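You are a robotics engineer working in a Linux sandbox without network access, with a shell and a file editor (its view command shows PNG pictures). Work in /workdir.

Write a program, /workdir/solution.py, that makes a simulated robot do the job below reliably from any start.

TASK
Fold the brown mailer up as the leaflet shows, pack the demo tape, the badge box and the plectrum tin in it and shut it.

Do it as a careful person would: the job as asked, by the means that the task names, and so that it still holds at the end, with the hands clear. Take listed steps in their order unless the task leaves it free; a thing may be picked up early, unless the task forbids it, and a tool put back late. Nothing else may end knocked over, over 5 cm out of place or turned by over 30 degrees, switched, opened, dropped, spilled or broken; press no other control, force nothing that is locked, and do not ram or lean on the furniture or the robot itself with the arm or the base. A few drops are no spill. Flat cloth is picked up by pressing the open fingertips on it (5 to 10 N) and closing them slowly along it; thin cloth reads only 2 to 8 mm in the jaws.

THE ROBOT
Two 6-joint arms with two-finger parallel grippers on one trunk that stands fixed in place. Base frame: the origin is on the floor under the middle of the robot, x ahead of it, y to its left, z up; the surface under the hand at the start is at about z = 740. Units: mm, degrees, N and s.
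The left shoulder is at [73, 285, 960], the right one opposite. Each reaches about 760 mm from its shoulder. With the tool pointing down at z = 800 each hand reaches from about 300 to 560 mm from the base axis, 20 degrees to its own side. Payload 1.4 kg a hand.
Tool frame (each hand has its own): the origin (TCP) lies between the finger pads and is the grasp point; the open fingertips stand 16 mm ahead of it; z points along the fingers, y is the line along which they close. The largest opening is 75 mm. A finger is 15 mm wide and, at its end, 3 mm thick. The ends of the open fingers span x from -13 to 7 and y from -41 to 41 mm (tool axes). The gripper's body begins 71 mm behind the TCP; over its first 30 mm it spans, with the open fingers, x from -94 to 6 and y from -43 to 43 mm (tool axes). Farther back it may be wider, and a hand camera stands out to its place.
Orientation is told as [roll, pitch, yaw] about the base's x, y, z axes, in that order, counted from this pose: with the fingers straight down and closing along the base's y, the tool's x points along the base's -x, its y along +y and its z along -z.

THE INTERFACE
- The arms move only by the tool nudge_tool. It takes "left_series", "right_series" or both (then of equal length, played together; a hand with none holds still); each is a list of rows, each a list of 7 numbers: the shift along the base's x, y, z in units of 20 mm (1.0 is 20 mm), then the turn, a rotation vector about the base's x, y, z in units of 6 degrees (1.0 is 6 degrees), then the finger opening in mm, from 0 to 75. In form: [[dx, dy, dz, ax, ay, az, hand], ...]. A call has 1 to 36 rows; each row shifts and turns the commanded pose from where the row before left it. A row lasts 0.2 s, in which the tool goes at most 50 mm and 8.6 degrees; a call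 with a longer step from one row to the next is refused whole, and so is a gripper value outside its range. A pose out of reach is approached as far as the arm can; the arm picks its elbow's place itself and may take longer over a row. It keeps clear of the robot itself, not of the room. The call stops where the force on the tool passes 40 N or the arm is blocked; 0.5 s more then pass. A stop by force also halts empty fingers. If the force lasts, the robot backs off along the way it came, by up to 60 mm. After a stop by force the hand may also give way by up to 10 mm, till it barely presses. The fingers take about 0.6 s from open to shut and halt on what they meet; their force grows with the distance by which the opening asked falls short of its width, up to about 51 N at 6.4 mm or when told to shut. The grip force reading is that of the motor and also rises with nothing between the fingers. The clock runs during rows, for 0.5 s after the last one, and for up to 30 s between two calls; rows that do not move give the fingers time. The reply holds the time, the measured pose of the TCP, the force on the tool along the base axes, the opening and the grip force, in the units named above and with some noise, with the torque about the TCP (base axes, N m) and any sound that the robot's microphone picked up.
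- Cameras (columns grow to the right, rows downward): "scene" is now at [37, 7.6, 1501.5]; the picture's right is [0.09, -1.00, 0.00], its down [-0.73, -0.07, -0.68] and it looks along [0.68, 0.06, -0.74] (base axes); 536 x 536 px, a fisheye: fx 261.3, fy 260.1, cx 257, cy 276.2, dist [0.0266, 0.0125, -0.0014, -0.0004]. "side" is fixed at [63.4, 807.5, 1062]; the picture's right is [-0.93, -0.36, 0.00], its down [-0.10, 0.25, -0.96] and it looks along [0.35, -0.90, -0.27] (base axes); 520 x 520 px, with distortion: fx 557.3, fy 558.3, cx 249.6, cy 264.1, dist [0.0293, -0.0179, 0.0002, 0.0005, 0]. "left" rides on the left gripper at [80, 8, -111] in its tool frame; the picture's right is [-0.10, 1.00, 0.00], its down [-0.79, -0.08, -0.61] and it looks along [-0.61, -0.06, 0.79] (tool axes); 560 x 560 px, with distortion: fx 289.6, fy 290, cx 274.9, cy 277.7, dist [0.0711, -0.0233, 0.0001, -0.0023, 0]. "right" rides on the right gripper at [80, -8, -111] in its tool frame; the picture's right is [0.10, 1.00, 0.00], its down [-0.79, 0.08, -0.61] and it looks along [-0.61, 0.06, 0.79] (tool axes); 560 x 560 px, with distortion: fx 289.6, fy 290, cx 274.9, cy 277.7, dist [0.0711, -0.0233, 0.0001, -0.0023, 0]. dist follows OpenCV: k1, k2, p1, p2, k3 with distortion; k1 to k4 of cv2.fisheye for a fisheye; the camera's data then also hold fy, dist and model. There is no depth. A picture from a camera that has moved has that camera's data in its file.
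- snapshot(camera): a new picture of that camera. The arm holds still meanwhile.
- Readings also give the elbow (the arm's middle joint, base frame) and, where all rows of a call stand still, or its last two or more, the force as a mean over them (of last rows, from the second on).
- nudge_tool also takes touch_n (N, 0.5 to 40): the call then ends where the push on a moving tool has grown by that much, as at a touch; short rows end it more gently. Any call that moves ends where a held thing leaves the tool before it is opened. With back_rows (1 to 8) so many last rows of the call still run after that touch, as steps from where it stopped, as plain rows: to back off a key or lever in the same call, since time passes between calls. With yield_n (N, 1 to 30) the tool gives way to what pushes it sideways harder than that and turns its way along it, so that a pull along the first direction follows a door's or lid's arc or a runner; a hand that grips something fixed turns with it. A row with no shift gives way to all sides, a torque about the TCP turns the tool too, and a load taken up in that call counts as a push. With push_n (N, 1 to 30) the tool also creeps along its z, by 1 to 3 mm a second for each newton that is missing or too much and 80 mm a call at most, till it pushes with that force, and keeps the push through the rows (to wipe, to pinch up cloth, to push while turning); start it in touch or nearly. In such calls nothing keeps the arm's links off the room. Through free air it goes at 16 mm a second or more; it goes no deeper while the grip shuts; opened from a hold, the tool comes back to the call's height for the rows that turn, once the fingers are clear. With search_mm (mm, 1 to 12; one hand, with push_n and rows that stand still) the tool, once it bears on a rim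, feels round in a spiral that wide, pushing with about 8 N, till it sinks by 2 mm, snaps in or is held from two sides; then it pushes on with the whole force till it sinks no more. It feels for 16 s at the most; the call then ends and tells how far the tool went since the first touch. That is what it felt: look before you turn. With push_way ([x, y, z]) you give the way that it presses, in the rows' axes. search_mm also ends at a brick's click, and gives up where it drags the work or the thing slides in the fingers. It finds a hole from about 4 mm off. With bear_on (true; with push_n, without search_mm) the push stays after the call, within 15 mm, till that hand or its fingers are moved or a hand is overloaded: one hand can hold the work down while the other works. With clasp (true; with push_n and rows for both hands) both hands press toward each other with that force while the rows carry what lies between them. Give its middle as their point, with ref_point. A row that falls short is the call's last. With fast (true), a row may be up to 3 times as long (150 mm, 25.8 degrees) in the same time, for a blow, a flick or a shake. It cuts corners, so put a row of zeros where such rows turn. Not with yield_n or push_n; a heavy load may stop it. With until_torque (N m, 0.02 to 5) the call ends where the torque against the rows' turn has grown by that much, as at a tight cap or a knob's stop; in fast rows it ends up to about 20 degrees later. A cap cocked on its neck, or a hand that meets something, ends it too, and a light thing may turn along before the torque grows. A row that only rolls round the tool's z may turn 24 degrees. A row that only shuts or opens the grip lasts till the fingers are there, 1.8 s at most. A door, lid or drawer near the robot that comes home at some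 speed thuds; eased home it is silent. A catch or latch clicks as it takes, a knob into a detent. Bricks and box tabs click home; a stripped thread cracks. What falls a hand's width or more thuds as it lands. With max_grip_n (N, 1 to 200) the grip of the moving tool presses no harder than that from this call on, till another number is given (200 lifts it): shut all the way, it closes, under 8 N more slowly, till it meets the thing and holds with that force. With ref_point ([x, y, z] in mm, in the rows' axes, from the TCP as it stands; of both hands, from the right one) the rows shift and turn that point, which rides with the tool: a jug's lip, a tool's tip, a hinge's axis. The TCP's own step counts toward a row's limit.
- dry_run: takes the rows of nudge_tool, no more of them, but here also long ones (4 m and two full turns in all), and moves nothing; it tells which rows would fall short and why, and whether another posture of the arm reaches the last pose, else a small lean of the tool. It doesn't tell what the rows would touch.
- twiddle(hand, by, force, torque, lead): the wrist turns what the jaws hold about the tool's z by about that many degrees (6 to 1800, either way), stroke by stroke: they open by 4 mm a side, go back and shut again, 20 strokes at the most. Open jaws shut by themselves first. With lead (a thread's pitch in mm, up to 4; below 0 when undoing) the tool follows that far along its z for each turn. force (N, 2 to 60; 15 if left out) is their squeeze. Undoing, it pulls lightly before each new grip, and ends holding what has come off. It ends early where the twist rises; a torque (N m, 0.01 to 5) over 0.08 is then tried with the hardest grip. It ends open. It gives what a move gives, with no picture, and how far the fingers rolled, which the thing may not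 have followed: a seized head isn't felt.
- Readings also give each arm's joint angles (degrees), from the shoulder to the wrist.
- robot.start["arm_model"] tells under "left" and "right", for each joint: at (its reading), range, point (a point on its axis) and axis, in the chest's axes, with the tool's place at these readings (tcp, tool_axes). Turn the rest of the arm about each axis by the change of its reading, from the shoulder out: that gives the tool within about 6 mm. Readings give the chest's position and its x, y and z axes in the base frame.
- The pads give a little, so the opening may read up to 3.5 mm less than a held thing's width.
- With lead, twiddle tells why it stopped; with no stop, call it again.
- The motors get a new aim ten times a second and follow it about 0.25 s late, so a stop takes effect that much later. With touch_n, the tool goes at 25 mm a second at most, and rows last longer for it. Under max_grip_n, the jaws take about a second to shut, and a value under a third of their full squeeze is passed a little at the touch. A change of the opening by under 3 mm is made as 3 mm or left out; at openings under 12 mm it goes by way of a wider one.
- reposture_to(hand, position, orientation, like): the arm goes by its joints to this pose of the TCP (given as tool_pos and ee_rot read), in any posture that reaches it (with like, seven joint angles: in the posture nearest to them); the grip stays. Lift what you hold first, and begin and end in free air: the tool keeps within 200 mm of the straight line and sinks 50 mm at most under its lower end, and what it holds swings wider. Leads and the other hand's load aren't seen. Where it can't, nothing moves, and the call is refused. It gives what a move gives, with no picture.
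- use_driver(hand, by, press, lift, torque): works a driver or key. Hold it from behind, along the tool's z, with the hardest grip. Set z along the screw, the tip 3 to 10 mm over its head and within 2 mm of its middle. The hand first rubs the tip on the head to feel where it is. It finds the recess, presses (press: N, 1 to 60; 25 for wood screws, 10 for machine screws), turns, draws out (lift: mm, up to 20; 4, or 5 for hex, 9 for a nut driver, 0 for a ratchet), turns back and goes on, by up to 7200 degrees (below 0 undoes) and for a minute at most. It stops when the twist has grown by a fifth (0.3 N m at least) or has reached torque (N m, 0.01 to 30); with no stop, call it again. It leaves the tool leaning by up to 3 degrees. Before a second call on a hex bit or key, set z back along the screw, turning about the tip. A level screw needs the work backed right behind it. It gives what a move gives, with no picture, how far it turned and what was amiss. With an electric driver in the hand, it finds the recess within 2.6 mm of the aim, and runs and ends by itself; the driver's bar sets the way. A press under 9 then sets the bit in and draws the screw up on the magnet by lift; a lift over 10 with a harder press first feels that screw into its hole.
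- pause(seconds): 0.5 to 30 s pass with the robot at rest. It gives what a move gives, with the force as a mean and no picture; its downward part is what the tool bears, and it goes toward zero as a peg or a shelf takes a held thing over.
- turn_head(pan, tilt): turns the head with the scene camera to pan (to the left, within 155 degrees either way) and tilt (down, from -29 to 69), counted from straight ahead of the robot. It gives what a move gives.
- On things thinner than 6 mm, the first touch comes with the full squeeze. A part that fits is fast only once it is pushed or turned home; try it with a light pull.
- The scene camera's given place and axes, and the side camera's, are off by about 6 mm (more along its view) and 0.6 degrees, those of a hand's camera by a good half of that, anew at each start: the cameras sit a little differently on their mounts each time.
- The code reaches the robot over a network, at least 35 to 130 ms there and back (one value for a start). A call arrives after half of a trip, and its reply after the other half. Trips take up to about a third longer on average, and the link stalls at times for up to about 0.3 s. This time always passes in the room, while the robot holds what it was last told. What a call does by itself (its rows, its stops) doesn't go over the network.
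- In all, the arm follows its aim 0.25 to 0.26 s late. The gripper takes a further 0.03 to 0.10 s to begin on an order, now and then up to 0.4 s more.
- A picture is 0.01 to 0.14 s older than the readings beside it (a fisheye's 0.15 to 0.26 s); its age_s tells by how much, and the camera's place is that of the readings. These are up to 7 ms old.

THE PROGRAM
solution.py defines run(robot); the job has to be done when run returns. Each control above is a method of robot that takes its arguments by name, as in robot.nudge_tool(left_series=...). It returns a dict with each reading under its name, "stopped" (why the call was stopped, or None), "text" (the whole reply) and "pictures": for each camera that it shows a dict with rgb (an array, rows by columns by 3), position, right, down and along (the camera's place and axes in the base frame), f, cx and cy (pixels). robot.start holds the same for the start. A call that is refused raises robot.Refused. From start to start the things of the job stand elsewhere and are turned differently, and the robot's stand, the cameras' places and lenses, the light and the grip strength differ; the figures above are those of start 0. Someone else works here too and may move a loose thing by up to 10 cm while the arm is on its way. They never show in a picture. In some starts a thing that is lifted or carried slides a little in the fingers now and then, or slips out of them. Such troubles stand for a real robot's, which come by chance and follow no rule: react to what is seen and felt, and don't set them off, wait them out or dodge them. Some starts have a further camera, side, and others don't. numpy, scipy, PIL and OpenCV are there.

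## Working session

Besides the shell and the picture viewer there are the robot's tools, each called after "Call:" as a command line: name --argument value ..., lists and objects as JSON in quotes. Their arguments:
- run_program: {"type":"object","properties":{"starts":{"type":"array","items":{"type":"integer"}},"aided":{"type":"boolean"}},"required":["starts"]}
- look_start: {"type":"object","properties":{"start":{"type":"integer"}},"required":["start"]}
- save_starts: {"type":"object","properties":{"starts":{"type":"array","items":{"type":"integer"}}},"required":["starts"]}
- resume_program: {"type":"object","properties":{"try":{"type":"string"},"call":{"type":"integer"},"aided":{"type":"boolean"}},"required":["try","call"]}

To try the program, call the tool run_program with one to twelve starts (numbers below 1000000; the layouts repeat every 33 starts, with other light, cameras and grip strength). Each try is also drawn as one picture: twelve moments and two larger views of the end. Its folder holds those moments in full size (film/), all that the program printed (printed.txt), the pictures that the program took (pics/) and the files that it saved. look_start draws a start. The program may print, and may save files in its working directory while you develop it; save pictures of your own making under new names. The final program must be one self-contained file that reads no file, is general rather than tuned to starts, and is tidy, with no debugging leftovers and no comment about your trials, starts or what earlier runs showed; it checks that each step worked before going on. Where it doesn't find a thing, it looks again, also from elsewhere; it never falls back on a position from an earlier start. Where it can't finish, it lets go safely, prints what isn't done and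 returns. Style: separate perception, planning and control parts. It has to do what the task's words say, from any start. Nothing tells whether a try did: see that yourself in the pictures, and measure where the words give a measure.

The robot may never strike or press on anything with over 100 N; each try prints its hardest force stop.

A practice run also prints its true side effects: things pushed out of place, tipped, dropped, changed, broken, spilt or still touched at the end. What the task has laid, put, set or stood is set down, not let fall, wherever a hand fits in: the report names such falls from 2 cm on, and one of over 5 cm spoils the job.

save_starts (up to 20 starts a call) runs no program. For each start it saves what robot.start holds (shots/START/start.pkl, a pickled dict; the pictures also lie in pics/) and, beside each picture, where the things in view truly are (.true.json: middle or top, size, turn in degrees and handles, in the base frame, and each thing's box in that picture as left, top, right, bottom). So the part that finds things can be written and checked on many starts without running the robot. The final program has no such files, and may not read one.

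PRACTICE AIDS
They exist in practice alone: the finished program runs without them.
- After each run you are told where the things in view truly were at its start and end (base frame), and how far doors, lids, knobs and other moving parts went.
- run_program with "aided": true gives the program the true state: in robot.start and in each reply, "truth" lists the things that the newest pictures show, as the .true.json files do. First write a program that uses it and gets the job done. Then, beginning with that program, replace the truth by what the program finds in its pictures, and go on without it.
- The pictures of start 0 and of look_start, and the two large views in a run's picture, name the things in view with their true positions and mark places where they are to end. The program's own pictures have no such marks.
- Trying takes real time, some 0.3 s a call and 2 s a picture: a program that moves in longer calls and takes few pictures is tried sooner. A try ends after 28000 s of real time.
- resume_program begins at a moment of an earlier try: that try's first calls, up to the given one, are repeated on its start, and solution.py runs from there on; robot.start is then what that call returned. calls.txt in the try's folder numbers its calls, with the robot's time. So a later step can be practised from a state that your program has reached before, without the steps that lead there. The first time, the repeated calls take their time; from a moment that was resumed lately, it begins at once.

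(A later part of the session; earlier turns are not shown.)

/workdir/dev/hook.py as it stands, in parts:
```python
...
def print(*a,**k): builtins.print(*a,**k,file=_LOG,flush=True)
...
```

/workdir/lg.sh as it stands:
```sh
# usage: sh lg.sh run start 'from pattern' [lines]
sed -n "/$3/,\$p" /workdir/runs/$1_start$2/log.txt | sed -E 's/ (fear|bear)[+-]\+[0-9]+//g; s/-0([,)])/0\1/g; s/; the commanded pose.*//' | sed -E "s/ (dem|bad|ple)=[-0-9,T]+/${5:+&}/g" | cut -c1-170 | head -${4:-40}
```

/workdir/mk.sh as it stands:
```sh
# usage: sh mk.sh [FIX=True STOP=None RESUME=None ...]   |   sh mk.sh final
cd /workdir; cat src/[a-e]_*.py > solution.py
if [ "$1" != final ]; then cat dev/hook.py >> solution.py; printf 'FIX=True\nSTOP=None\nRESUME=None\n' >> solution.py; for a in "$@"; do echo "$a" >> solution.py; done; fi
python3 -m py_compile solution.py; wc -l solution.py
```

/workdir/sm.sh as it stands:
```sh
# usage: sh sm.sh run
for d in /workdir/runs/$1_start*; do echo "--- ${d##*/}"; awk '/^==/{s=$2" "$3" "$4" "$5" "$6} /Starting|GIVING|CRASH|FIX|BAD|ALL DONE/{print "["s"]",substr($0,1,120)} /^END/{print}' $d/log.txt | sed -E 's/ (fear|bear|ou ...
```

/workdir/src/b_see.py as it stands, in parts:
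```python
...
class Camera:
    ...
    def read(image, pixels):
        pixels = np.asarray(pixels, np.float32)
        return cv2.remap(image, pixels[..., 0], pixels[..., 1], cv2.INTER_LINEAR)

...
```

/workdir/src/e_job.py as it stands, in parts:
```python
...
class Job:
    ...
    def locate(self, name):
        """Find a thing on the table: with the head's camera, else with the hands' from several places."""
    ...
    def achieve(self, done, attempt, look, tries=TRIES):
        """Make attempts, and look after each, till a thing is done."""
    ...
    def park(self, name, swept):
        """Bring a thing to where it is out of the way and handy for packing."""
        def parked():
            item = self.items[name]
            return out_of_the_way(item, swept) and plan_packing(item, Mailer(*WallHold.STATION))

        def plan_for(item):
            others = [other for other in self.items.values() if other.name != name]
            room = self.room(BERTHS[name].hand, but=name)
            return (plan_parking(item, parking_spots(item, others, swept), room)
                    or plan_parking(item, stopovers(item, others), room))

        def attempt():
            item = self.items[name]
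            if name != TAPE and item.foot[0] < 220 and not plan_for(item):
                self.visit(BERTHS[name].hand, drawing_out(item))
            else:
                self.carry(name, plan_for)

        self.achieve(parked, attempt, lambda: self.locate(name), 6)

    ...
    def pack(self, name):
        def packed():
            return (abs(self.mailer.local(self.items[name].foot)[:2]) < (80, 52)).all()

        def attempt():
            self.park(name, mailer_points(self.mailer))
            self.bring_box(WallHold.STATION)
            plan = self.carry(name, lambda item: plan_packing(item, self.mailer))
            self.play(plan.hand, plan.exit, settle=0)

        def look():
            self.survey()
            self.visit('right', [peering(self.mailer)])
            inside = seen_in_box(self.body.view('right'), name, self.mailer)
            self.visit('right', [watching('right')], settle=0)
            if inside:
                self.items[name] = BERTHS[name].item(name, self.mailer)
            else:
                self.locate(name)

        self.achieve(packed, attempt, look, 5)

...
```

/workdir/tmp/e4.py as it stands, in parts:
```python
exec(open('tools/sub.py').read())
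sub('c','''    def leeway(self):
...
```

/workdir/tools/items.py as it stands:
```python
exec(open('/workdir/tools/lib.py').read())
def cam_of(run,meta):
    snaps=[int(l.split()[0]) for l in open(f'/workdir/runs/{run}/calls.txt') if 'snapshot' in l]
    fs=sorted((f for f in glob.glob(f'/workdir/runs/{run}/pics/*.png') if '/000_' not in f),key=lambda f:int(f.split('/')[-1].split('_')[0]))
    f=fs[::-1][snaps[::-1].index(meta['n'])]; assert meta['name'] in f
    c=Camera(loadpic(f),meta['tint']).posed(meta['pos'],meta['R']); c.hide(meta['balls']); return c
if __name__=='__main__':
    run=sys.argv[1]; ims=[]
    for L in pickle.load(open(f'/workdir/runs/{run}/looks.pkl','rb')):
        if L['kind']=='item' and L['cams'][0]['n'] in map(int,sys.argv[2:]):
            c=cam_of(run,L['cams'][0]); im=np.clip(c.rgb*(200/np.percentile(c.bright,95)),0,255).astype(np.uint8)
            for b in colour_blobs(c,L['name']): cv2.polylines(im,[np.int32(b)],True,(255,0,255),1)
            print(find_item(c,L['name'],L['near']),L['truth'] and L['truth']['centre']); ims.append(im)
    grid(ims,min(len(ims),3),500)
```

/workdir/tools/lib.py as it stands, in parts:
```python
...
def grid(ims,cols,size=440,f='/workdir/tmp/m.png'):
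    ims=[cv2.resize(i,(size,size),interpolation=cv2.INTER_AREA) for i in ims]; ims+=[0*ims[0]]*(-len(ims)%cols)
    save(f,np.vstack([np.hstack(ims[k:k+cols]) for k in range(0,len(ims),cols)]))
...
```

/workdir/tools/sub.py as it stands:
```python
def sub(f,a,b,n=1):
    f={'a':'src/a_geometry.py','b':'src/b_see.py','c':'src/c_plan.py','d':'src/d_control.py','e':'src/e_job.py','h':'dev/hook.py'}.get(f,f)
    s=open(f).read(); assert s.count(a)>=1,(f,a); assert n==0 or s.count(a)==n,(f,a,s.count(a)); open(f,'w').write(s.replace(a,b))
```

View /workdir/tmp/m.png

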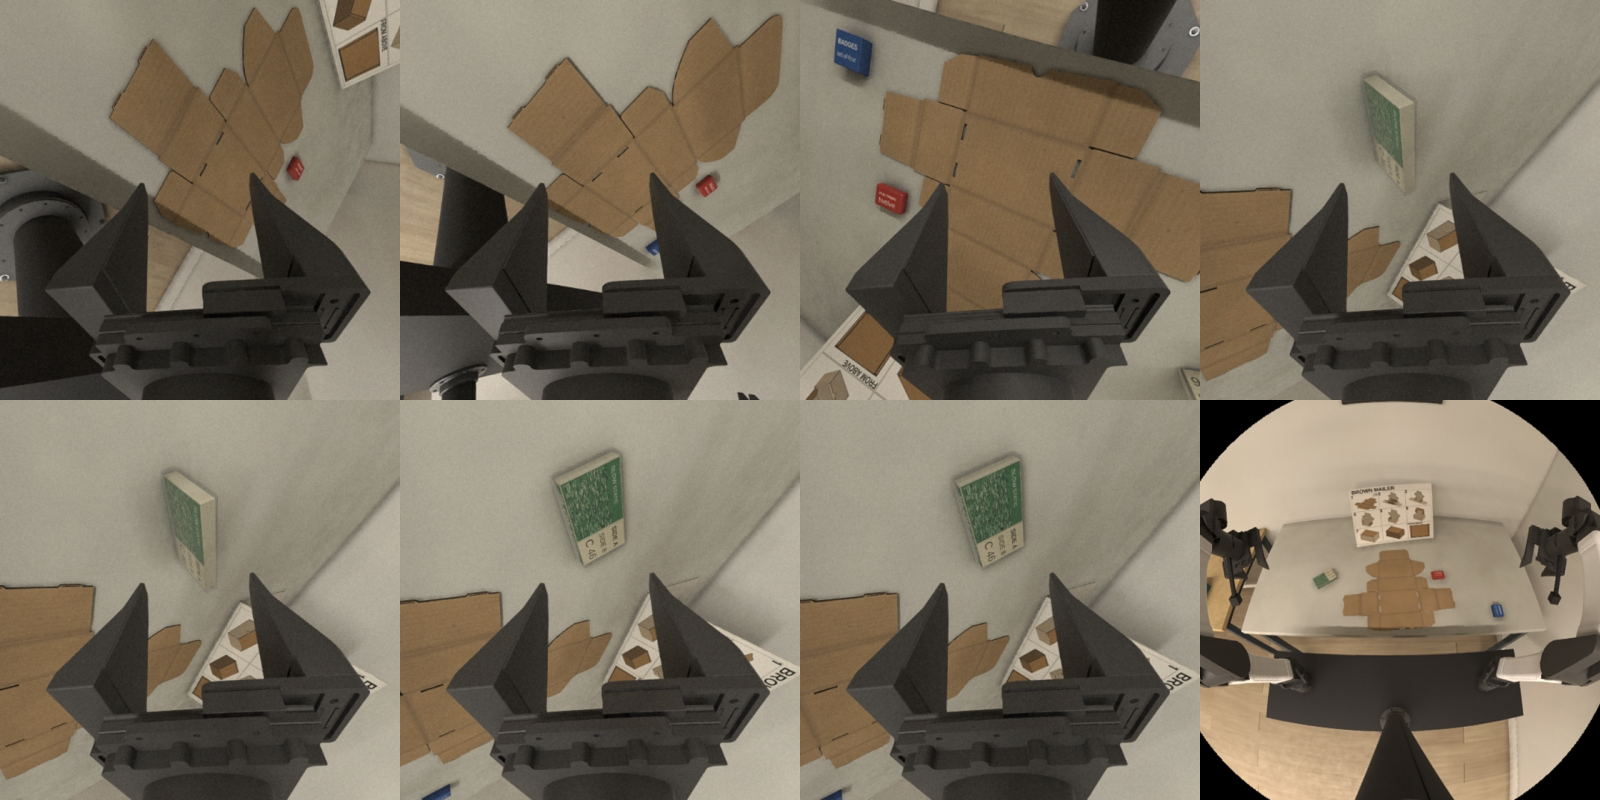

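```bash
cd /workdir && cat > tmp/e.py <<'EOF'
exec(open('tools/sub.py').read())
sub('e','''lambda: self.locate(name), 6)''','''lambda: self.locate(name), 8)''')
sub('e','''self.achieve(packed, attempt, look, 5)''','''self.achieve(packed, attempt, look, 8)''')
EOF
python3 tmp/e.py; sh mk.sh FIX=False
```

```text
2482 solution.py
```

Call:
run_program --starts '[34,38,39,41,42,43,44,45]' --aided true

```text
start 34: the program ran to its end; ended at 884 s after 456 calls; force stops 0; side effects: none; picture: runs/102_start34/film.png
truly, at the start (base frame, mm): brown mailer middle [424.0, 29.0, 741.0], turned 52.0 degrees; demo tape middle [439.0, 297.0, 775.0], turned -47.0 degrees; brown mailer inside top [421.0, 31.0, 743.0], turned 52.0 degrees; badge box middle [295.0, -312.0, 749.0], turned 138.0 degrees; plectrum tin middle [546.0, -347.0, 748.0], turned 52.0 degrees; brown mailer back wall middle [351.0, 86.0, 741.0], turned to -0.0 degrees (shut 90.0, open 0.0); brown mailer left inner wall middle [296.0, -134.0, 741.0], turned to 0.0 degrees (shut 90.0, open 0.0); brown mailer lid middle [279.0, 143.0, 741.0], turned to -0.0 degrees (shut 90.0, open 0.0); brown mailer left wall top middle [320.0, -103.0, 741.0], turned to 0.0 degrees (shut 90.0, open 0.0); brown mailer left back ear middle [282.0, -3.0, 741.0], turned to 0.0 degrees (shut 90.0, open 0.0); brown mailer left front ear middle [426.0, -117.0, 741.0], turned to -0.0 degrees (shut 90.0, open 0.0); brown mailer left outer wall middle [345.0, -72.0, 741.0], turned to -0.0 degrees (shut 90.0, open 0.0); brown mailer left lid wing middle [214.0, 59.0, 741.0], turned to 0.0 degrees (shut 90.0, open 0.0); brown mailer right back ear middle [422.0, 174.0, 741.0], turned to 0.0 degrees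 (shut 90.0, open 0.0); brown mailer right lid wing middle [346.0, 226.0, 741.0], turned to 0.0 degrees (shut 90.0, open 0.0); brown mailer tuck flap middle [211.0, 197.0, 741.0], turned to -0.0 degrees (shut 90.0, open 0.0)
truly, at the end (base frame, mm): brown mailer middle [421.0, -4.0, 741.0], turned -90.0 degrees; demo tape middle [451.0, -3.0, 778.0], turned -90.0 degrees; brown mailer inside top [425.0, -4.0, 743.0], turned -90.0 degrees; badge box middle [407.0, -35.0, 752.0], turned 180.0 degrees; plectrum tin middle [408.0, 23.0, 751.0], turned 1.0 degrees; brown mailer right wall top middle [421.0, -92.0, 815.0], turned to 88.4 degrees (shut 90.0, open 0.0); brown mailer left wall top middle [420.0, 83.0, 815.0], turned to 89.8 degrees (shut 90.0, open 0.0)
truly, parts that move: brown mailer back wall turns from 90 (shut) to 0 (open) degrees: -0 at the start, -0 to 150 on the way, 90.5 at the end; brown mailer left inner wall turns from 90 (shut) to 0 (open) degrees: 0 at the start, 0 to 110 on the way, 89.6 at the end; brown mailer lid turns from 90 (shut) to 0 (open) degrees: -0 at the start, -97.7 to 89.5 on the way, 89.3 at the end; brown mailer left wall top turns from 90 (shut) to 0 (open) degrees: 0 at the start, -0.4 to 98.6 on the way, 89.8 at the end; brown mailer left back ear turns from 90 (shut) to 0 (open) degrees: 0 at the start, -33.5 to 151.8 on the way, 90 at the end; brown mailer left front ear turns from 90 (shut) to 0 (open) degrees: -0 at the start, -72.7 to 152 on the way, 89.5 at the end; brown mailer left outer wall turns from 90 (shut) to 0 (open) degrees: -0 at the start, -1.5 to 90.3 on the way, 89.6 at the end; brown mailer left lid wing turns from 90 (shut) to 0 (open) degrees: 0 at the start, -1.5 to 172 on the way, 98.5 at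 the end

start 38: the program ran to its end; ended at 878 s after 438 calls; force stops 0; side effects: none; picture: runs/102_start38/film.png
truly, at the start (base frame, mm): brown mailer middle [392.0, -114.0, 741.0], turned -111.0 degrees; demo tape middle [472.0, 291.0, 775.0], turned -86.0 degrees; brown mailer inside top [396.0, -116.0, 743.0], turned -111.0 degrees; badge box middle [475.0, -306.0, 749.0], turned 123.0 degrees; plectrum tin middle [487.0, -443.0, 748.0], turned -3.0 degrees; brown mailer left front ear middle [346.0, 24.0, 741.0], turned to -0.0 degrees (shut 90.0, open 0.0); brown mailer front wall middle [305.0, -82.0, 741.0], turned to -0.0 degrees (shut 90.0, open 0.0); brown mailer left outer wall middle [437.0, 5.0, 741.0], turned to -0.0 degrees (shut 90.0, open 0.0); brown mailer right inner wall middle [319.0, -308.0, 742.0], turned to 0.0 degrees (shut 90.0, open 0.0); brown mailer right wall top middle [333.0, -271.0, 742.0], turned to 0.0 degrees (shut 90.0, open 0.0); brown mailer left wall top middle [451.0, 42.0, 741.0], turned to 0.0 degrees (shut 90.0, open 0.0); brown mailer right outer wall middle [347.0, -234.0, 741.0], turned to 0.0 degrees (shut 90.0, open 0.0); brown mailer left inner wall middle [465.0, 79.0, 741.0], turned to 0.0 degrees (shut 90.0, open 0.0); brown mailer right back ear middle [438.0, -252.0, 741.0], turned to 0.0 degrees (shut 90.0, open 0.0); brown mailer right front ear middle [267.0, -187.0, 741.0], turned to 0.0 degrees (shut 90.0, open 0.0); brown mailer left back ear middle [518.0, -41.0, 741.0], turned to 0.0 degrees (shut 90.0, open 0.0)
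truly, at the end (base frame, mm): brown mailer middle [425.0, 7.0, 741.0], turned -90.0 degrees; demo tape middle [455.0, 9.0, 778.0], turned -90.0 degrees; brown mailer inside top [429.0, 7.0, 743.0], turned -90.0 degrees; badge box middle [411.0, -24.0, 752.0], turned 180.0 degrees; plectrum tin middle [409.0, 35.0, 751.0], turned 0.0 degrees; brown mailer left wall top middle [425.0, 95.0, 814.0], turned to 93.1 degrees (shut 90.0, open 0.0); brown mailer right wall top middle [425.0, -80.0, 815.0], turned to 88.0 degrees (shut 90.0, open 0.0)
truly, parts that move: brown mailer left front ear turns from 90 (shut) to 0 (open) degrees: -0 at the start, -73.8 to 152.3 on the way, 89.5 at the end; brown mailer front wall turns from 90 (shut) to 0 (open) degrees: -0 at the start, -0 to 160 on the way, 89.4 at the end; brown mailer left outer wall turns from 90 (shut) to 0 (open) degrees: -0 at the start, -0.3 to 90.3 on the way, 89.6 at the end; brown mailer right inner wall turns from 90 (shut) to 0 (open) degrees: 0 at the start, -0.1 to 110.2 on the way, 91.4 at the end; brown mailer right wall top turns from 90 (shut) to 0 (open) degrees: 0 at the start, -0.5 to 99.6 on the way, 88 at the end; brown mailer left wall top turns from 90 (shut) to 0 (open) degrees: 0 at the start, -0.5 to 98.9 on the way, 93.1 at the end; brown mailer right outer wall turns from 90 (shut) to 0 (open) degrees: 0 at the start, 0 to 90.3 on the way, 89.6 at the end; brown mailer left inner wall turns from 90 (shut) to 0 (open) degrees: 0 at the start, 0 to 110.1 on the way, 86.3 at the end

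start 39: the program ran to its end; ended at 1014 s after 545 calls; force stops 0; side effects: none; picture: runs/102_start39/film.png
truly, at the start (base frame, mm): brown mailer middle [420.0, 97.0, 741.0], turned -114.0 degrees; demo tape middle [488.0, 415.0, 775.0], turned -112.0 degrees; brown mailer inside top [423.0, 96.0, 743.0], turned -114.0 degrees; badge box middle [318.0, -329.0, 749.0], turned -168.0 degrees; plectrum tin middle [438.0, -154.0, 748.0], turned 126.0 degrees; brown mailer right inner wall middle [335.0, -91.0, 741.0], turned to 0.0 degrees (shut 90.0, open 0.0); brown mailer right wall top middle [351.0, -55.0, 741.0], turned to 0.0 degrees (shut 90.0, open 0.0); brown mailer front wall middle [335.0, 135.0, 741.0], turned to -0.0 degrees (shut 90.0, open 0.0); brown mailer right front ear middle [290.0, 32.0, 741.0], turned to -0.0 degrees (shut 90.0, open 0.0); brown mailer right outer wall middle [367.0, -19.0, 741.0], turned to -0.0 degrees (shut 90.0, open 0.0); brown mailer left front ear middle [382.0, 238.0, 741.0], turned to -0.0 degrees (shut 90.0, open 0.0); brown mailer right back ear middle [457.0, -43.0, 741.0], turned to 0.0 degrees (shut 90.0, open 0.0); brown mailer left outer wall middle [472.0, 213.0, 741.0], turned to -0.0 degrees (shut 90.0, open 0.0); brown mailer left wall top middle [488.0, 250.0, 741.0], turned to 0.0 degrees (shut 90.0, open 0.0); brown mailer back wall middle [504.0, 59.0, 741.0], turned to -0.0 degrees (shut 90.0, open 0.0); brown mailer left inner wall middle [505.0, 285.0, 741.0], turned to 0.0 degrees (shut 90.0, open 0.0)
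truly, at the end (base frame, mm): brown mailer middle [431.0, -2.0, 741.0], turned -90.0 degrees; demo tape middle [458.0, -2.0, 778.0], turned -90.0 degrees; brown mailer inside top [435.0, -1.0, 743.0], turned -90.0 degrees; badge box middle [416.0, -31.0, 752.0], turned 180.0 degrees; plectrum tin middle [415.0, 28.0, 751.0], turned 180.0 degrees; brown mailer right wall top middle [431.0, -89.0, 815.0], turned to 88.9 degrees (shut 90.0, open 0.0); brown mailer left wall top middle [431.0, 86.0, 814.0], turned to 93.2 degrees (shut 90.0, open 0.0)
truly, parts that move: brown mailer right inner wall turns from 90 (shut) to 0 (open) degrees: 0 at the start, -0.1 to 107.9 on the way, 90.5 at the end; brown mailer right wall top turns from 90 (shut) to 0 (open) degrees: 0 at the start, -0.4 to 99.5 on the way, 88.9 at the end; brown mailer front wall turns from 90 (shut) to 0 (open) degrees: -0 at the start, -0 to 158.8 on the way, 89.3 at the end; brown mailer right front ear turns from 90 (shut) to 0 (open) degrees: -0 at the start, -69.9 to 152.5 on the way, 89.5 at the end; brown mailer right outer wall turns from 90 (shut) to 0 (open) degrees: -0 at the start, -0.6 to 90.3 on the way, 89.6 at the end; brown mailer left front ear turns from 90 (shut) to 0 (open) degrees: -0 at the start, -69.9 to 152.4 on the way, 89.5 at the end; brown mailer right back ear turns from 90 (shut) to 0 (open) degrees: 0 at the start, -26.5 to 151.9 on the way, 89.5 at the end; brown mailer left outer wall turns from 90 (shut) to 0 (open) degrees: -0 at the start, -0.3 to 90.3 on the way, 89.6 at the end

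start 41: the program ran to its end; ended at 905 s after 458 calls; force stops 0; side effects: none; picture: runs/102_start41/film.png
truly, at the start (base frame, mm): brown mailer middle [359.0, 59.0, 741.0], turned -91.0 degrees; demo tape middle [398.0, 386.0, 775.0], turned -100.0 degrees; brown mailer inside top [363.0, 59.0, 743.0], turned -91.0 degrees; badge box middle [272.0, -245.0, 749.0], turned 69.0 degrees; plectrum tin middle [244.0, -351.0, 748.0], turned 52.0 degrees; brown mailer front wall middle [266.0, 61.0, 742.0], turned to 0.0 degrees (shut 90.0, open 0.0); brown mailer left front ear middle [269.0, 173.0, 742.0], turned to -0.0 degrees (shut 90.0, open 0.0); brown mailer left outer wall middle [360.0, 187.0, 741.0], turned to -0.0 degrees (shut 90.0, open 0.0); brown mailer left wall top middle [361.0, 227.0, 741.0], turned to 0.0 degrees (shut 90.0, open 0.0); brown mailer back wall middle [452.0, 58.0, 741.0], turned to 0.0 degrees (shut 90.0, open 0.0); brown mailer left back ear middle [452.0, 171.0, 741.0], turned to 0.0 degrees (shut 90.0, open 0.0); brown mailer left inner wall middle [361.0, 266.0, 741.0], turned to 0.0 degrees (shut 90.0, open 0.0); brown mailer right front ear middle [265.0, -52.0, 742.0], turned to -0.0 degrees (shut 90.0, open 0.0); brown mailer right wall top middle [356.0, -108.0, 741.0], turned to 0.0 degrees (shut 90.0, open 0.0); brown mailer right inner wall middle [356.0, -147.0, 741.0], turned to 0.0 degrees (shut 90.0, open 0.0); brown mailer right outer wall middle [357.0, -68.0, 741.0], turned to -0.0 degrees (shut 90.0, open 0.0)
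truly, at the end (base frame, mm): brown mailer middle [429.0, -1.0, 741.0], turned -90.0 degrees; demo tape middle [460.0, -1.0, 778.0], turned -89.0 degrees; brown mailer inside top [433.0, -1.0, 743.0], turned -90.0 degrees; badge box middle [412.0, -32.0, 752.0], turned 0.0 degrees; plectrum tin middle [411.0, 27.0, 751.0], turned 0.0 degrees; brown mailer right wall top middle [429.0, -89.0, 815.0], turned to 89.6 degrees (shut 90.0, open 0.0); brown mailer left wall top middle [429.0, 87.0, 814.0], turned to 91.0 degrees (shut 90.0, open 0.0)
truly, parts that move: brown mailer front wall turns from 90 (shut) to 0 (open) degrees: 0 at the start, 0 to 158.8 on the way, 89.3 at the end; brown mailer left front ear turns from 90 (shut) to 0 (open) degrees: -0 at the start, -69.8 to 151.6 on the way, 89.5 at the end; brown mailer left outer wall turns from 90 (shut) to 0 (open) degrees: -0 at the start, -1.7 to 90.3 on the way, 89.6 at the end; brown mailer left wall top turns from 90 (shut) to 0 (open) degrees: 0 at the start, -0.4 to 99.3 on the way, 91 at the end; brown mailer back wall turns from 90 (shut) to 0 (open) degrees: 0 at the start, 0 to 146.1 on the way, 90.6 at the end; brown mailer left back ear turns from 90 (shut) to 0 (open) degrees: 0 at the start, -7.7 to 152.2 on the way, 89.9 at the end; brown mailer left inner wall turns from 90 (shut) to 0 (open) degrees: 0 at the start, 0 to 104.5 on the way, 88.5 at the end; brown mailer right front ear turns from 90 (shut) to 0 (open) degrees: -0 at the start, -69.8 to 151.8 on the way, 89.5 at the end

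start 42: the program ran to its end; ended at 784 s after 417 calls; force stops 0; side effects: none; picture: runs/102_start42/film.png
truly, at the start (base frame, mm): brown mailer middle [491.0, 159.0, 741.0], turned 178.0 degrees; demo tape middle [420.0, 445.0, 775.0], turned -78.0 degrees; brown mailer inside top [491.0, 155.0, 743.0], turned 178.0 degrees; badge box middle [504.0, -325.0, 749.0], turned 2.0 degrees; plectrum tin middle [303.0, -123.0, 748.0], turned -79.0 degrees; brown mailer right inner wall middle [284.0, 166.0, 741.0], turned to 0.0 degrees (shut 90.0, open 0.0); brown mailer right wall top middle [324.0, 165.0, 741.0], turned to 0.0 degrees (shut 90.0, open 0.0); brown mailer right lid wing middle [378.0, -21.0, 741.0], turned to 0.0 degrees (shut 90.0, open 0.0); brown mailer right outer wall middle [363.0, 163.0, 741.0], turned to -0.0 degrees (shut 90.0, open 0.0); brown mailer right front ear middle [381.0, 254.0, 741.0], turned to -0.0 degrees (shut 90.0, open 0.0); brown mailer right back ear middle [375.0, 71.0, 741.0], turned to 0.0 degrees (shut 90.0, open 0.0); brown mailer tuck flap middle [482.0, -113.0, 741.0], turned to -0.0 degrees (shut 90.0, open 0.0); brown mailer lid middle [485.0, -25.0, 741.0], turned to -0.0 degrees (shut 90.0, open 0.0); brown mailer front wall middle [494.0, 252.0, 741.0], turned to 0.0 degrees (shut 90.0, open 0.0); brown mailer back wall middle [488.0, 66.0, 741.0], turned to -0.0 degrees (shut 90.0, open 0.0); brown mailer left lid wing middle [591.0, -28.0, 741.0], turned to 0.0 degrees (shut 90.0, open 0.0)
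truly, at the end (base frame, mm): brown mailer middle [418.0, 2.0, 741.0], turned -89.0 degrees; demo tape middle [450.0, 495.0, 748.0], turned -45.0 degrees; brown mailer inside top [422.0, 2.0, 743.0], turned -89.0 degrees; badge box middle [404.0, -29.0, 752.0], turned 1.0 degrees; plectrum tin middle [407.0, 29.0, 751.0], turned -178.0 degrees; brown mailer left lid wing middle [513.0, 110.0, 852.0], turned to -1.3 degrees (shut 90.0, open 0.0); brown mailer right lid wing middle [517.0, -103.0, 852.0], turned to -1.2 degrees (shut 90.0, open 0.0); brown mailer left wall top middle [416.0, 89.0, 815.0], turned to 89.2 degrees (shut 90.0, open 0.0); brown mailer right wall top middle [419.0, -86.0, 815.0], turned to 90.2 degrees (shut 90.0, open 0.0)
truly, parts that move: brown mailer right inner wall turns from 90 (shut) to 0 (open) degrees: 0 at the start, 0 to 106.6 on the way, 89.2 at the end; brown mailer right wall top turns from 90 (shut) to 0 (open) degrees: 0 at the start, -0.4 to 99.5 on the way, 90.2 at the end; brown mailer right lid wing turns from 90 (shut) to 0 (open) degrees: 0 at the start, -1.6 to 2.3 on the way, -1.2 at the end; brown mailer right outer wall turns from 90 (shut) to 0 (open) degrees: -0 at the start, -0.7 to 90.3 on the way, 89.6 at the end; brown mailer right front ear turns from 90 (shut) to 0 (open) degrees: -0 at the start, -73.3 to 152.6 on the way, 89.5 at the end; brown mailer right back ear turns from 90 (shut) to 0 (open) degrees: 0 at the start, -24.1 to 151.5 on the way, 89.5 at the end; brown mailer tuck flap turns from 90 (shut) to 0 (open) degrees: -0 at the start, -0 to -0 on the way, -0 at the end; brown mailer lid turns from 90 (shut) to 0 (open) degrees: -0 at the start, -90.5 to 7.1 on the way, -44.6 at the end

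start 43: the program ran to its end; ended at 935 s after 482 calls; force stops 0; side effects: none; picture: runs/102_start43/film.png
truly, at the start (base frame, mm): brown mailer middle [260.0, 15.0, 741.0], turned -89.0 degrees; demo tape middle [422.0, 324.0, 775.0], turned -79.0 degrees; brown mailer inside top [264.0, 15.0, 743.0], turned -89.0 degrees; badge box middle [454.0, -234.0, 749.0], turned -63.0 degrees; plectrum tin middle [213.0, -385.0, 748.0], turned 77.0 degrees; brown mailer left outer wall middle [259.0, 142.0, 741.0], turned to -0.0 degrees (shut 90.0, open 0.0); brown mailer back wall middle [353.0, 15.0, 741.0], turned to -0.0 degrees (shut 90.0, open 0.0); brown mailer left back ear middle [351.0, 128.0, 741.0], turned to 0.0 degrees (shut 90.0, open 0.0); brown mailer front wall middle [168.0, 14.0, 741.0], turned to -0.0 degrees (shut 90.0, open 0.0); brown mailer right inner wall middle [262.0, -192.0, 741.0], turned to 0.0 degrees (shut 90.0, open 0.0); brown mailer left front ear middle [168.0, 126.0, 741.0], turned to -0.0 degrees (shut 90.0, open 0.0); brown mailer left wall top middle [259.0, 182.0, 741.0], turned to 0.0 degrees (shut 90.0, open 0.0); brown mailer right wall top middle [262.0, -153.0, 741.0], turned to 0.0 degrees (shut 90.0, open 0.0); brown mailer left inner wall middle [258.0, 221.0, 741.0], turned to 0.0 degrees (shut 90.0, open 0.0); brown mailer right back ear middle [353.0, -97.0, 741.0], turned to 0.0 degrees (shut 90.0, open 0.0); brown mailer right outer wall middle [261.0, -113.0, 741.0], turned to -0.0 degrees (shut 90.0, open 0.0)
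truly, at the end (base frame, mm): brown mailer middle [422.0, 4.0, 741.0], turned -90.0 degrees; demo tape middle [452.0, 2.0, 778.0], turned -89.0 degrees; brown mailer inside top [426.0, 4.0, 743.0], turned -90.0 degrees; badge box middle [404.0, -26.0, 752.0], turned 0.0 degrees; plectrum tin middle [406.0, 32.0, 751.0], turned 0.0 degrees; brown mailer left wall top middle [421.0, 92.0, 815.0], turned to 88.5 degrees (shut 90.0, open 0.0); brown mailer right wall top middle [422.0, -84.0, 815.0], turned to 88.8 degrees (shut 90.0, open 0.0)
truly, parts that move: brown mailer left outer wall turns from 90 (shut) to 0 (open) degrees: -0 at the start, -0.1 to 90.3 on the way, 89.6 at the end; brown mailer back wall turns from 90 (shut) to 0 (open) degrees: -0 at the start, -0.2 to 147.6 on the way, 90.7 at the end; brown mailer left back ear turns from 90 (shut) to 0 (open) degrees: 0 at the start, -26.1 to 151.3 on the way, 89.5 at the end; brown mailer front wall turns from 90 (shut) to 0 (open) degrees: -0 at the start, -0 to 159.6 on the way, 89.5 at the end; brown mailer right inner wall turns from 90 (shut) to 0 (open) degrees: 0 at the start, -0.3 to 110 on the way, 90.6 at the end; brown mailer left front ear turns from 90 (shut) to 0 (open) degrees: -0 at the start, -72.3 to 152.7 on the way, 89.5 at the end; brown mailer left wall top turns from 90 (shut) to 0 (open) degrees: 0 at the start, -0.5 to 98.6 on the way, 88.5 at the end; brown mailer right wall top turns from 90 (shut) to 0 (open) degrees: 0 at the start, -0.5 to 99.5 on the way, 88.8 at the end

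start 44: the program ran to its end; ended at 960 s after 517 calls; force stops 1, the hardest at 40 N; side effects: none; picture: runs/102_start44/film.png
truly, at the start (base frame, mm): brown mailer middle [341.0, -174.0, 741.0], turned 95.0 degrees; demo tape middle [460.0, 161.0, 775.0], turned -81.0 degrees; brown mailer inside top [337.0, -174.0, 743.0], turned 95.0 degrees; badge box middle [316.0, -474.0, 749.0], turned -58.0 degrees; plectrum tin middle [439.0, -566.0, 748.0], turned 1.0 degrees; brown mailer right wall top middle [327.0, -7.0, 741.0], turned to 0.0 degrees (shut 90.0, open 0.0); brown mailer right inner wall middle [324.0, 32.0, 741.0], turned to 0.0 degrees (shut 90.0, open 0.0); brown mailer right outer wall middle [330.0, -47.0, 741.0], turned to -0.0 degrees (shut 90.0, open 0.0); brown mailer right back ear middle [240.0, -69.0, 741.0], turned to -0.0 degrees (shut 90.0, open 0.0); brown mailer right front ear middle [423.0, -53.0, 741.0], turned to -0.0 degrees (shut 90.0, open 0.0); brown mailer right lid wing middle [149.0, -83.0, 741.0], turned to 0.0 degrees (shut 90.0, open 0.0); brown mailer back wall middle [249.0, -182.0, 741.0], turned to -0.0 degrees (shut 90.0, open 0.0); brown mailer lid middle [158.0, -190.0, 741.0], turned to -0.0 degrees (shut 90.0, open 0.0); brown mailer front wall middle [434.0, -166.0, 741.0], turned to 0.0 degrees (shut 90.0, open 0.0); brown mailer tuck flap middle [70.0, -197.0, 741.0], turned to -0.0 degrees (shut 90.0, open 0.0); brown mailer left inner wall middle [359.0, -379.0, 741.0], turned to 0.0 degrees (shut 90.0, open 0.0)
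truly, at the end (base frame, mm): brown mailer middle [422.0, 1.0, 741.0], turned -90.0 degrees; demo tape middle [451.0, 3.0, 778.0], turned -90.0 degrees; badge box middle [408.0, -27.0, 752.0], turned 0.0 degrees; plectrum tin middle [407.0, 32.0, 751.0], turned 1.0 degrees; brown mailer right wall top middle [422.0, -87.0, 815.0], turned to 89.0 degrees (shut 90.0, open 0.0); brown mailer left wall top middle [421.0, 89.0, 814.0], turned to 91.4 degrees (shut 90.0, open 0.0)
truly, parts that move: brown mailer right wall top turns from 90 (shut) to 0 (open) degrees: 0 at the start, -0.5 to 99.1 on the way, 89 at the end; brown mailer right inner wall turns from 90 (shut) to 0 (open) degrees: 0 at the start, 0 to 108.8 on the way, 90.5 at the end; brown mailer right outer wall turns from 90 (shut) to 0 (open) degrees: -0 at the start, -0.1 to 90.3 on the way, 89.6 at the end; brown mailer right back ear turns from 90 (shut) to 0 (open) degrees: -0 at the start, -26.3 to 152.8 on the way, 89.5 at the end; brown mailer right front ear turns from 90 (shut) to 0 (open) degrees: -0 at the start, -74 to 152.2 on the way, 89.5 at the end; brown mailer right lid wing turns from 90 (shut) to 0 (open) degrees: 0 at the start, -2.4 to 172 on the way, 99.2 at the end; brown mailer back wall turns from 90 (shut) to 0 (open) degrees: -0 at the start, -0 to 147.6 on the way, 91 at the end; brown mailer lid turns from 90 (shut) to 0 (open) degrees: -0 at the start, -92.6 to 89.4 on the way, 89.1 at the end

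start 45: the program ran to its end; ended at 936 s after 481 calls; force stops 0; side effects: none; picture: runs/102_start45/film.png
truly, at the start (base frame, mm): brown mailer middle [475.0, -1.0, 741.0], turned 163.0 degrees; demo tape middle [356.0, 215.0, 775.0], turned -83.0 degrees; brown mailer inside top [474.0, -5.0, 743.0], turned 163.0 degrees; badge box middle [373.0, -391.0, 749.0], turned -104.0 degrees; plectrum tin middle [585.0, -425.0, 748.0], turned 106.0 degrees; brown mailer right inner wall middle [277.0, 57.0, 741.0], turned to 0.0 degrees (shut 90.0, open 0.0); brown mailer tuck flap middle [398.0, -262.0, 741.0], turned to -0.0 degrees (shut 90.0, open 0.0); brown mailer right wall top middle [315.0, 46.0, 741.0], turned to 0.0 degrees (shut 90.0, open 0.0); brown mailer lid middle [423.0, -178.0, 741.0], turned to -0.0 degrees (shut 90.0, open 0.0); brown mailer right outer wall middle [353.0, 35.0, 741.0], turned to -0.0 degrees (shut 90.0, open 0.0); brown mailer right lid wing middle [321.0, -147.0, 741.0], turned to 0.0 degrees (shut 90.0, open 0.0); brown mailer right back ear middle [341.0, -57.0, 741.0], turned to 0.0 degrees (shut 90.0, open 0.0); brown mailer right front ear middle [393.0, 119.0, 741.0], turned to -0.0 degrees (shut 90.0, open 0.0); brown mailer left lid wing middle [525.0, -208.0, 741.0], turned to 0.0 degrees (shut 90.0, open 0.0); brown mailer back wall middle [449.0, -91.0, 741.0], turned to -0.0 degrees (shut 90.0, open 0.0); brown mailer left back ear middle [557.0, -121.0, 741.0], turned to 0.0 degrees (shut 90.0, open 0.0)
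truly, at the end (base frame, mm): brown mailer middle [427.0, 2.0, 741.0], turned -89.0 degrees; demo tape middle [457.0, 4.0, 778.0], turned -89.0 degrees; brown mailer inside top [431.0, 2.0, 743.0], turned -89.0 degrees; badge box middle [413.0, -28.0, 752.0], turned 0.0 degrees; plectrum tin middle [417.0, 30.0, 751.0], turned 1.0 degrees; brown mailer right wall top middle [428.0, -86.0, 815.0], turned to 88.1 degrees (shut 90.0, open 0.0); brown mailer left wall top middle [426.0, 90.0, 814.0], turned to 90.9 degrees (shut 90.0, open 0.0)
truly, parts that move: brown mailer right inner wall turns from 90 (shut) to 0 (open) degrees: 0 at the start, 0 to 110.1 on the way, 91.4 at the end; brown mailer tuck flap turns from 90 (shut) to 0 (open) degrees: -0 at the start, -1.1 to 112 on the way, 90.5 at the end; brown mailer right wall top turns from 90 (shut) to 0 (open) degrees: 0 at the start, -0.5 to 99.2 on the way, 88.1 at the end; brown mailer lid turns from 90 (shut) to 0 (open) degrees: -0 at the start, -90.2 to 89.4 on the way, 89.1 at the end; brown mailer right outer wall turns from 90 (shut) to 0 (open) degrees: -0 at the start, -2.5 to 90.3 on the way, 89.6 at the end; brown mailer right lid wing turns from 90 (shut) to 0 (open) degrees: 0 at the start, -1.5 to 171.1 on the way, 98.9 at the end; brown mailer right back ear turns from 90 (shut) to 0 (open) degrees: 0 at the start, -26 to 151.7 on the way, 89.5 at the end; brown mailer right front ear turns from 90 (shut) to 0 (open) degrees: -0 at the start, -70.4 to 152.3 on the way, 89.5 at the end
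```

```bash
cd /workdir; sh sm.sh 102 | cut -c1-170 | grep -v "ALL DONE" | head -60; grep -l "ALL DONE" runs/102*/log.txt | wc -l
```

```text
--- 102_start34
END front=90 back=90 lid=89 flap=90 top+=88 inner+=91 wing+=97 top-=90 inner-=90 wing-=98 @=421,-4,-90 dem=451,-3,778,-90 bad=407,-35,752,180 ple=408,23,751,1 sim 884 rea
--- 102_start38
END front=89 back=91 lid=89 flap=90 top+=88 inner+=91 wing+=99 top-=93 inner-=86 wing-=99 @=425,7,-90 dem=455,9,778,-90 bad=411,-24,752,180 ple=409,35,751,0 sim 878 real 
--- 102_start39
[375 pack the plectrum tin] Starting over: stopped in row 17 (right hand): the held thing left the tool
END front=89 back=90 lid=89 flap=91 top+=89 inner+=90 wing+=99 top-=93 inner-=86 wing-=89 @=431,-2,-90 dem=458,-2,778,-90 bad=416,-31,752,180 ple=415,28,751,180 sim 1014 
--- 102_start41
END front=89 back=91 lid=89 flap=91 top+=90 inner+=90 wing+=96 top-=91 inner-=88 wing-=99 @=429,-1,-90 dem=460,-1,778,-89 bad=412,-32,752,0 ple=411,27,751,0 sim 905 real 
--- 102_start42
[327 pack the demo tape] Starting over: the demo tape is not where it was.
[327 pack the demo tape] Starting over: the demo tape is not where it was.
[327 pack the demo tape] Starting over: the demo tape is not where it was.
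[327 pack the demo tape] Starting over: the demo tape is not where it was.
[327 pack the demo tape] Starting over: the demo tape is not where it was.
[327 pack the demo tape] Starting over: the demo tape is not where it was.
[327 pack the demo tape] Starting over: the demo tape is not where it was.
[327 pack the demo tape] Starting over: the demo tape is not where it was.
[327 pack the demo tape] GIVING UP pack the demo tape it did not work in 8 attempts
END front=89 back=89 lid=-45 top+=90 inner+=89 wing+=-1 top-=89 inner-=90 wing-=-1 @=418,2,-89 dem=450,495,748,-45,T90 bad=404,-29,752,1 ple=407,29,751,-178 sim 784 real 
--- 102_start43
END front=90 back=91 lid=89 flap=90 top+=89 inner+=91 wing+=99 top-=88 inner-=91 wing-=97 @=422,4,-90 dem=452,2,778,-89 bad=404,-26,752,0 ple=406,32,751,0 sim 934 real 16
--- 102_start44
[151 fold the front wall] Starting over: stopped in row 3 (left hand): the force on the tool passed its limit at 40 N (the readings are from after
END front=89 back=91 lid=89 flap=91 top+=89 inner+=90 wing+=99 top-=91 inner-=88 wing-=89 @=422,1,-90 dem=451,3,778,-90 bad=408,-27,752,0 ple=407,32,751,1 sim 960 real 17
--- 102_start45
[280 pack the badge box] Starting over: stopped in row 9 (right hand): the held thing left the tool
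END front=89 back=91 lid=89 flap=90 top+=88 inner+=91 wing+=99 top-=91 inner-=88 wing-=93 @=427,2,-89 dem=457,4,778,-89 bad=413,-28,752,0 ple=417,30,751,1 sim 936 real 16
7
```

```bash
cd /workdir && grep -n "dem=" runs/102_start42/log.txt | cut -c1-190 | head -20; sh lg.sh 102 42 'pack the demo tape' 24 1 | cut -c1-150; python3 tools/items.py 102_start42 329 331 333; grep -c . runs/102_start42/calls.txt
```

```text
2:2 pose_both @=491,159,178 dem=420,445,775,-78 bad=504,-325,749,2 ple=303,-123,748,-79 
18:73 carry l(82,-285,60) F(0,1,-1) e(0,-1,-3) r(0,-0,0) w16.6 dem=420,446,788,-78 
19:74 carry l(79,-308,59) F(-1,-1,-1) e(2,0,-4) r(0,-1,-0) w16.6 dem=424,469,788,-45,T1 
20:75 carry l(79,-308,47) F(-1,0,4) e(2,1,-1) r(0,-1,-0) w16.6 dem=424,468,775,-45,T1 
21:76 leave l(77,-308,126) F(0,1,-1) e(-0,0,-1) r(-0,-0,-0) w75.0 dem=423,468,775,-45 
63:128 fold l(31,-121,3) F(-1,-3,-1) e(1,-3,-1) r(-0,0,0) w0.0 front=11 dem=450,495,748,-45,T90 
289:END front=89 back=89 lid=-45 fear+=90 bear+=90 outer+=90 top+=90 inner+=89 wing+=-1 fear-=90 bear-=90 outer-=90 top-=89 inner-=90 wing-=-1 @=418,2,-89 dem=450,495,748,-45,T90 bad=404,-29
== 327 pack the demo tape sim 638 real 1095
328 seen_after l(-441,-51,117) F(0,0,1) e(0,-1,1) r(0,0,0) w74.7  
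329 ITEM demo tape left none 
Starting over: the demo tape is not where it was.
333 SURVEY 797/856=0.93 0.2s d (0,-2,0)  
334 look r(41,-29,189) F(0,-1,0) e(-1,1,-1) r(0,0,0) w50.2  
335 INBOX demo tape False (-492,41,7) 44 90 
336 look r(242,-67,237) F(1,0,-1) e(2,0,0) r(0,0,0) w50.2  
338 ITEM demo tape scene (-12,-10,11) 
339 seen_after l(-443,-32,115) F(1,0,1) e(1,-2,-1) r(-1,0,0) w74.7  
340 ITEM demo tape left none 
Starting over: the demo tape is not where it was.
344 SURVEY 796/856=0.93 0.2s d (0,-2,0)  
345 look r(42,-29,191) F(2,-2,-1) e(1,1,1) r(0,0,0) w50.2  
346 INBOX demo tape False (-492,41,7) 44 90 
347 look r(242,-67,237) F(1,2,0) e(1,-1,0) r(0,0,0) w50.2  
349 ITEM demo tape scene (-11,-11,11) 
350 seen_after l(-443,-31,117) F(0,0,0) e(0,-1,0) r(-1,0,0) w74.7  
351 ITEM demo tape left none 
Starting over: the demo tape is not where it was.
355 SURVEY 795/858=0.93 0.2s d (0,-2,0)  
356 look r(42,-28,190) F(1,0,0) e(1,2,0) r(0,0,0) w50.2  
357 INBOX demo tape False (-492,41,7) 44 90 
358 look r(242,-67,237) F(1,1,0) e(1,0,0) r(0,0,0) w50.2  
None [450.0, 495.0, 748.0]
417
```

View /workdir/tmp/m.png

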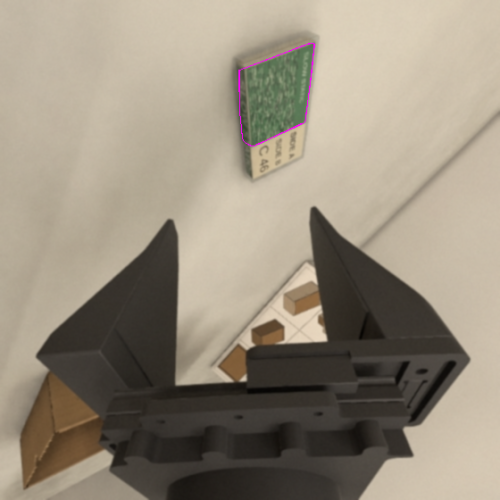

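```bash
cd /workdir && sed -n 40,66p runs/102_start42/log.txt | cut -c1-190; python3 - <<'EOF'
exec(open('/workdir/tools/lib.py').read())
d='/workdir/runs/102_start42'
snaps=[int(l.split()[0]) for l in open(d+'/calls.txt') if 'snapshot' in l]
fs=sorted((f for f in glob.glob(d+'/pics/*.png') if '/000_' not in f),key=lambda f:int(f.split('/')[-1].split('_')[0]))
M={n:f for n,f in zip(snaps[::-1],fs[::-1])}
L=[(n,M[n]) for n in sorted(M) if 'scene' in M[n] and 100<n<140]; print(L)
grid([cv2.imread(f)[100:400,30:400,::-1] for n,f in L],3,450)
EOF
```

```text
97 width r(179,288,2) F(-0,-0,-1) e(2,1,-1) r(0,-0,0) w55.8  
98 grip r(179,289,2) F(1,-0,-0) e(2,1,-1) r(0,-0,0) w41.3 ple=302,-123,749,-79 
99 carry r(179,289,36) F(1,0,-1) e(1,1,-0) r(0,-0,0) w41.3 ple=302,-123,782,-79 
100 carry r(119,634,34) F(2,-2,-0) e(2,0,-2) r(0,-0,0) w41.3 ple=351,-468,781,180,T1 
101 carry r(119,632,1) F(-0,1,1) e(3,-1,-3) r(0,-0,0) w41.3 ple=350,-467,749,180,T1 
102 leave r(118,634,83) F(-1,1,-1) e(1,0,-1) r(0,-0,0) w75.0 ple=350,-467,748,180 
104 ITEM plectrum tin scene (-2,-2,0) 
108 SURVEY 726/753=0.96 0.1s d (-1,-1,0)  
== 108 fold the front wall sim 180 real 242
109 approach l(62,-87,1) F(1,-0,9) e(1,0,-1) r(-0,-0,0) w0.0 r(2,263,-1) F(-2,0,10) e(2,0,-2) r(0,-0,-0) w0.0  
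110 shove l(74,-80,1) F(-3,-1,8) e(10,4,-0) r(1,-2,-0) w0.0 r(10,269,-1) F(-4,-3,5) e(17,6,-3) r(1,-3,0) w0.0 @=426,131,178 
111 shove l(77,-78,2) F(-4,-0,8) e(7,5,0) r(1,-1,-0) w0.0 r(18,273,-1) F(-4,-3,6) e(21,8,-2) r(2,-4,0) w0.0 @=375,108,179 
112 shove l(78,-77,1) F(-3,-0,6) e(8,4,0) r(1,-2,0) w0.0 r(12,272,-1) F(4,1,6) e(-4,2,-2) r(1,1,0) w0.0 @=378,114,-176 
113 leave l(70,-80,91) F(1,-1,-2) e(0,1,0) r(0,-0,0) w0.0 r(17,272,91) F(1,-0,-1) e(1,2,-1) r(0,-0,0) w0.0  
117 SURVEY 633/647=0.98 0.1s d (-1,-2,1)  
118 attempt r(-28,10,3) F(0,0,2) e(2,0,1) r(0,-0,-0) w0.0  
119 attempt r(-26,10,3) F(-1,0,1) e(3,-1,2) r(-0,-0,0) w0.0 @=378,115,-175  <stopped in row 6 (right hand): the arm was blocked; the commanded pose is now the measured one>
120 attempt r(-22,14,-5) F(1,0,20) e(7,2,-7) r(1,-2,0) w0.0  
123 GLANCE 327/362=0.90 0.1s d (-1,-2,-0)  
124 approach l(31,-105,84) F(-0,-0,1) e(1,-0,-1) r(-0,-0,0) w74.9  
125 catch l(32,-126,-1) F(0,-7,3) e(2,2,1) r(0,-1,0) w75.0  
126 lift l(32,-103,41) F(1,-1,-2) e(2,14,2) r(3,-0,0) w74.9 front=9 @=378,114,-175 
127 start_over l(34,-142,10) F(-1,1,-0) e(4,2,-1) r(1,-1,-0) w74.9 front=8 
128 fold l(31,-121,3) F(-1,-3,-1) e(1,-3,-1) r(-0,0,0) w0.0 front=11 dem=450,495,748,-45,T90 
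129 fold l(30,-59,56) F(-0,-3,-1) e(-0,1,1) r(1,0,-0) w0.0 front=90 
130 fold l(32,-16,37) F(-0,-4,7) e(1,-3,2) r(0,-0,0) w0.0 front=138 fear+=-6 fear-=-6 
131 fold l(32,-9,25) F(1,-7,17) e(1,-3,0) r(0,-0,0) w0.0 front=152 fear+=-42 fear-=-42 
[(104, '/workdir/runs/102_start42/pics/127_scene.png'), (106, '/workdir/runs/102_start42/pics/129_scene.png'), (115, '/workdir/runs/102_start42/pics/139_scene.png'), (121, '/workdir/runs/102_start42/pics/145_scene.png'), (138, '/workdir/runs/102_start42/pics/164_scene.png')]
```

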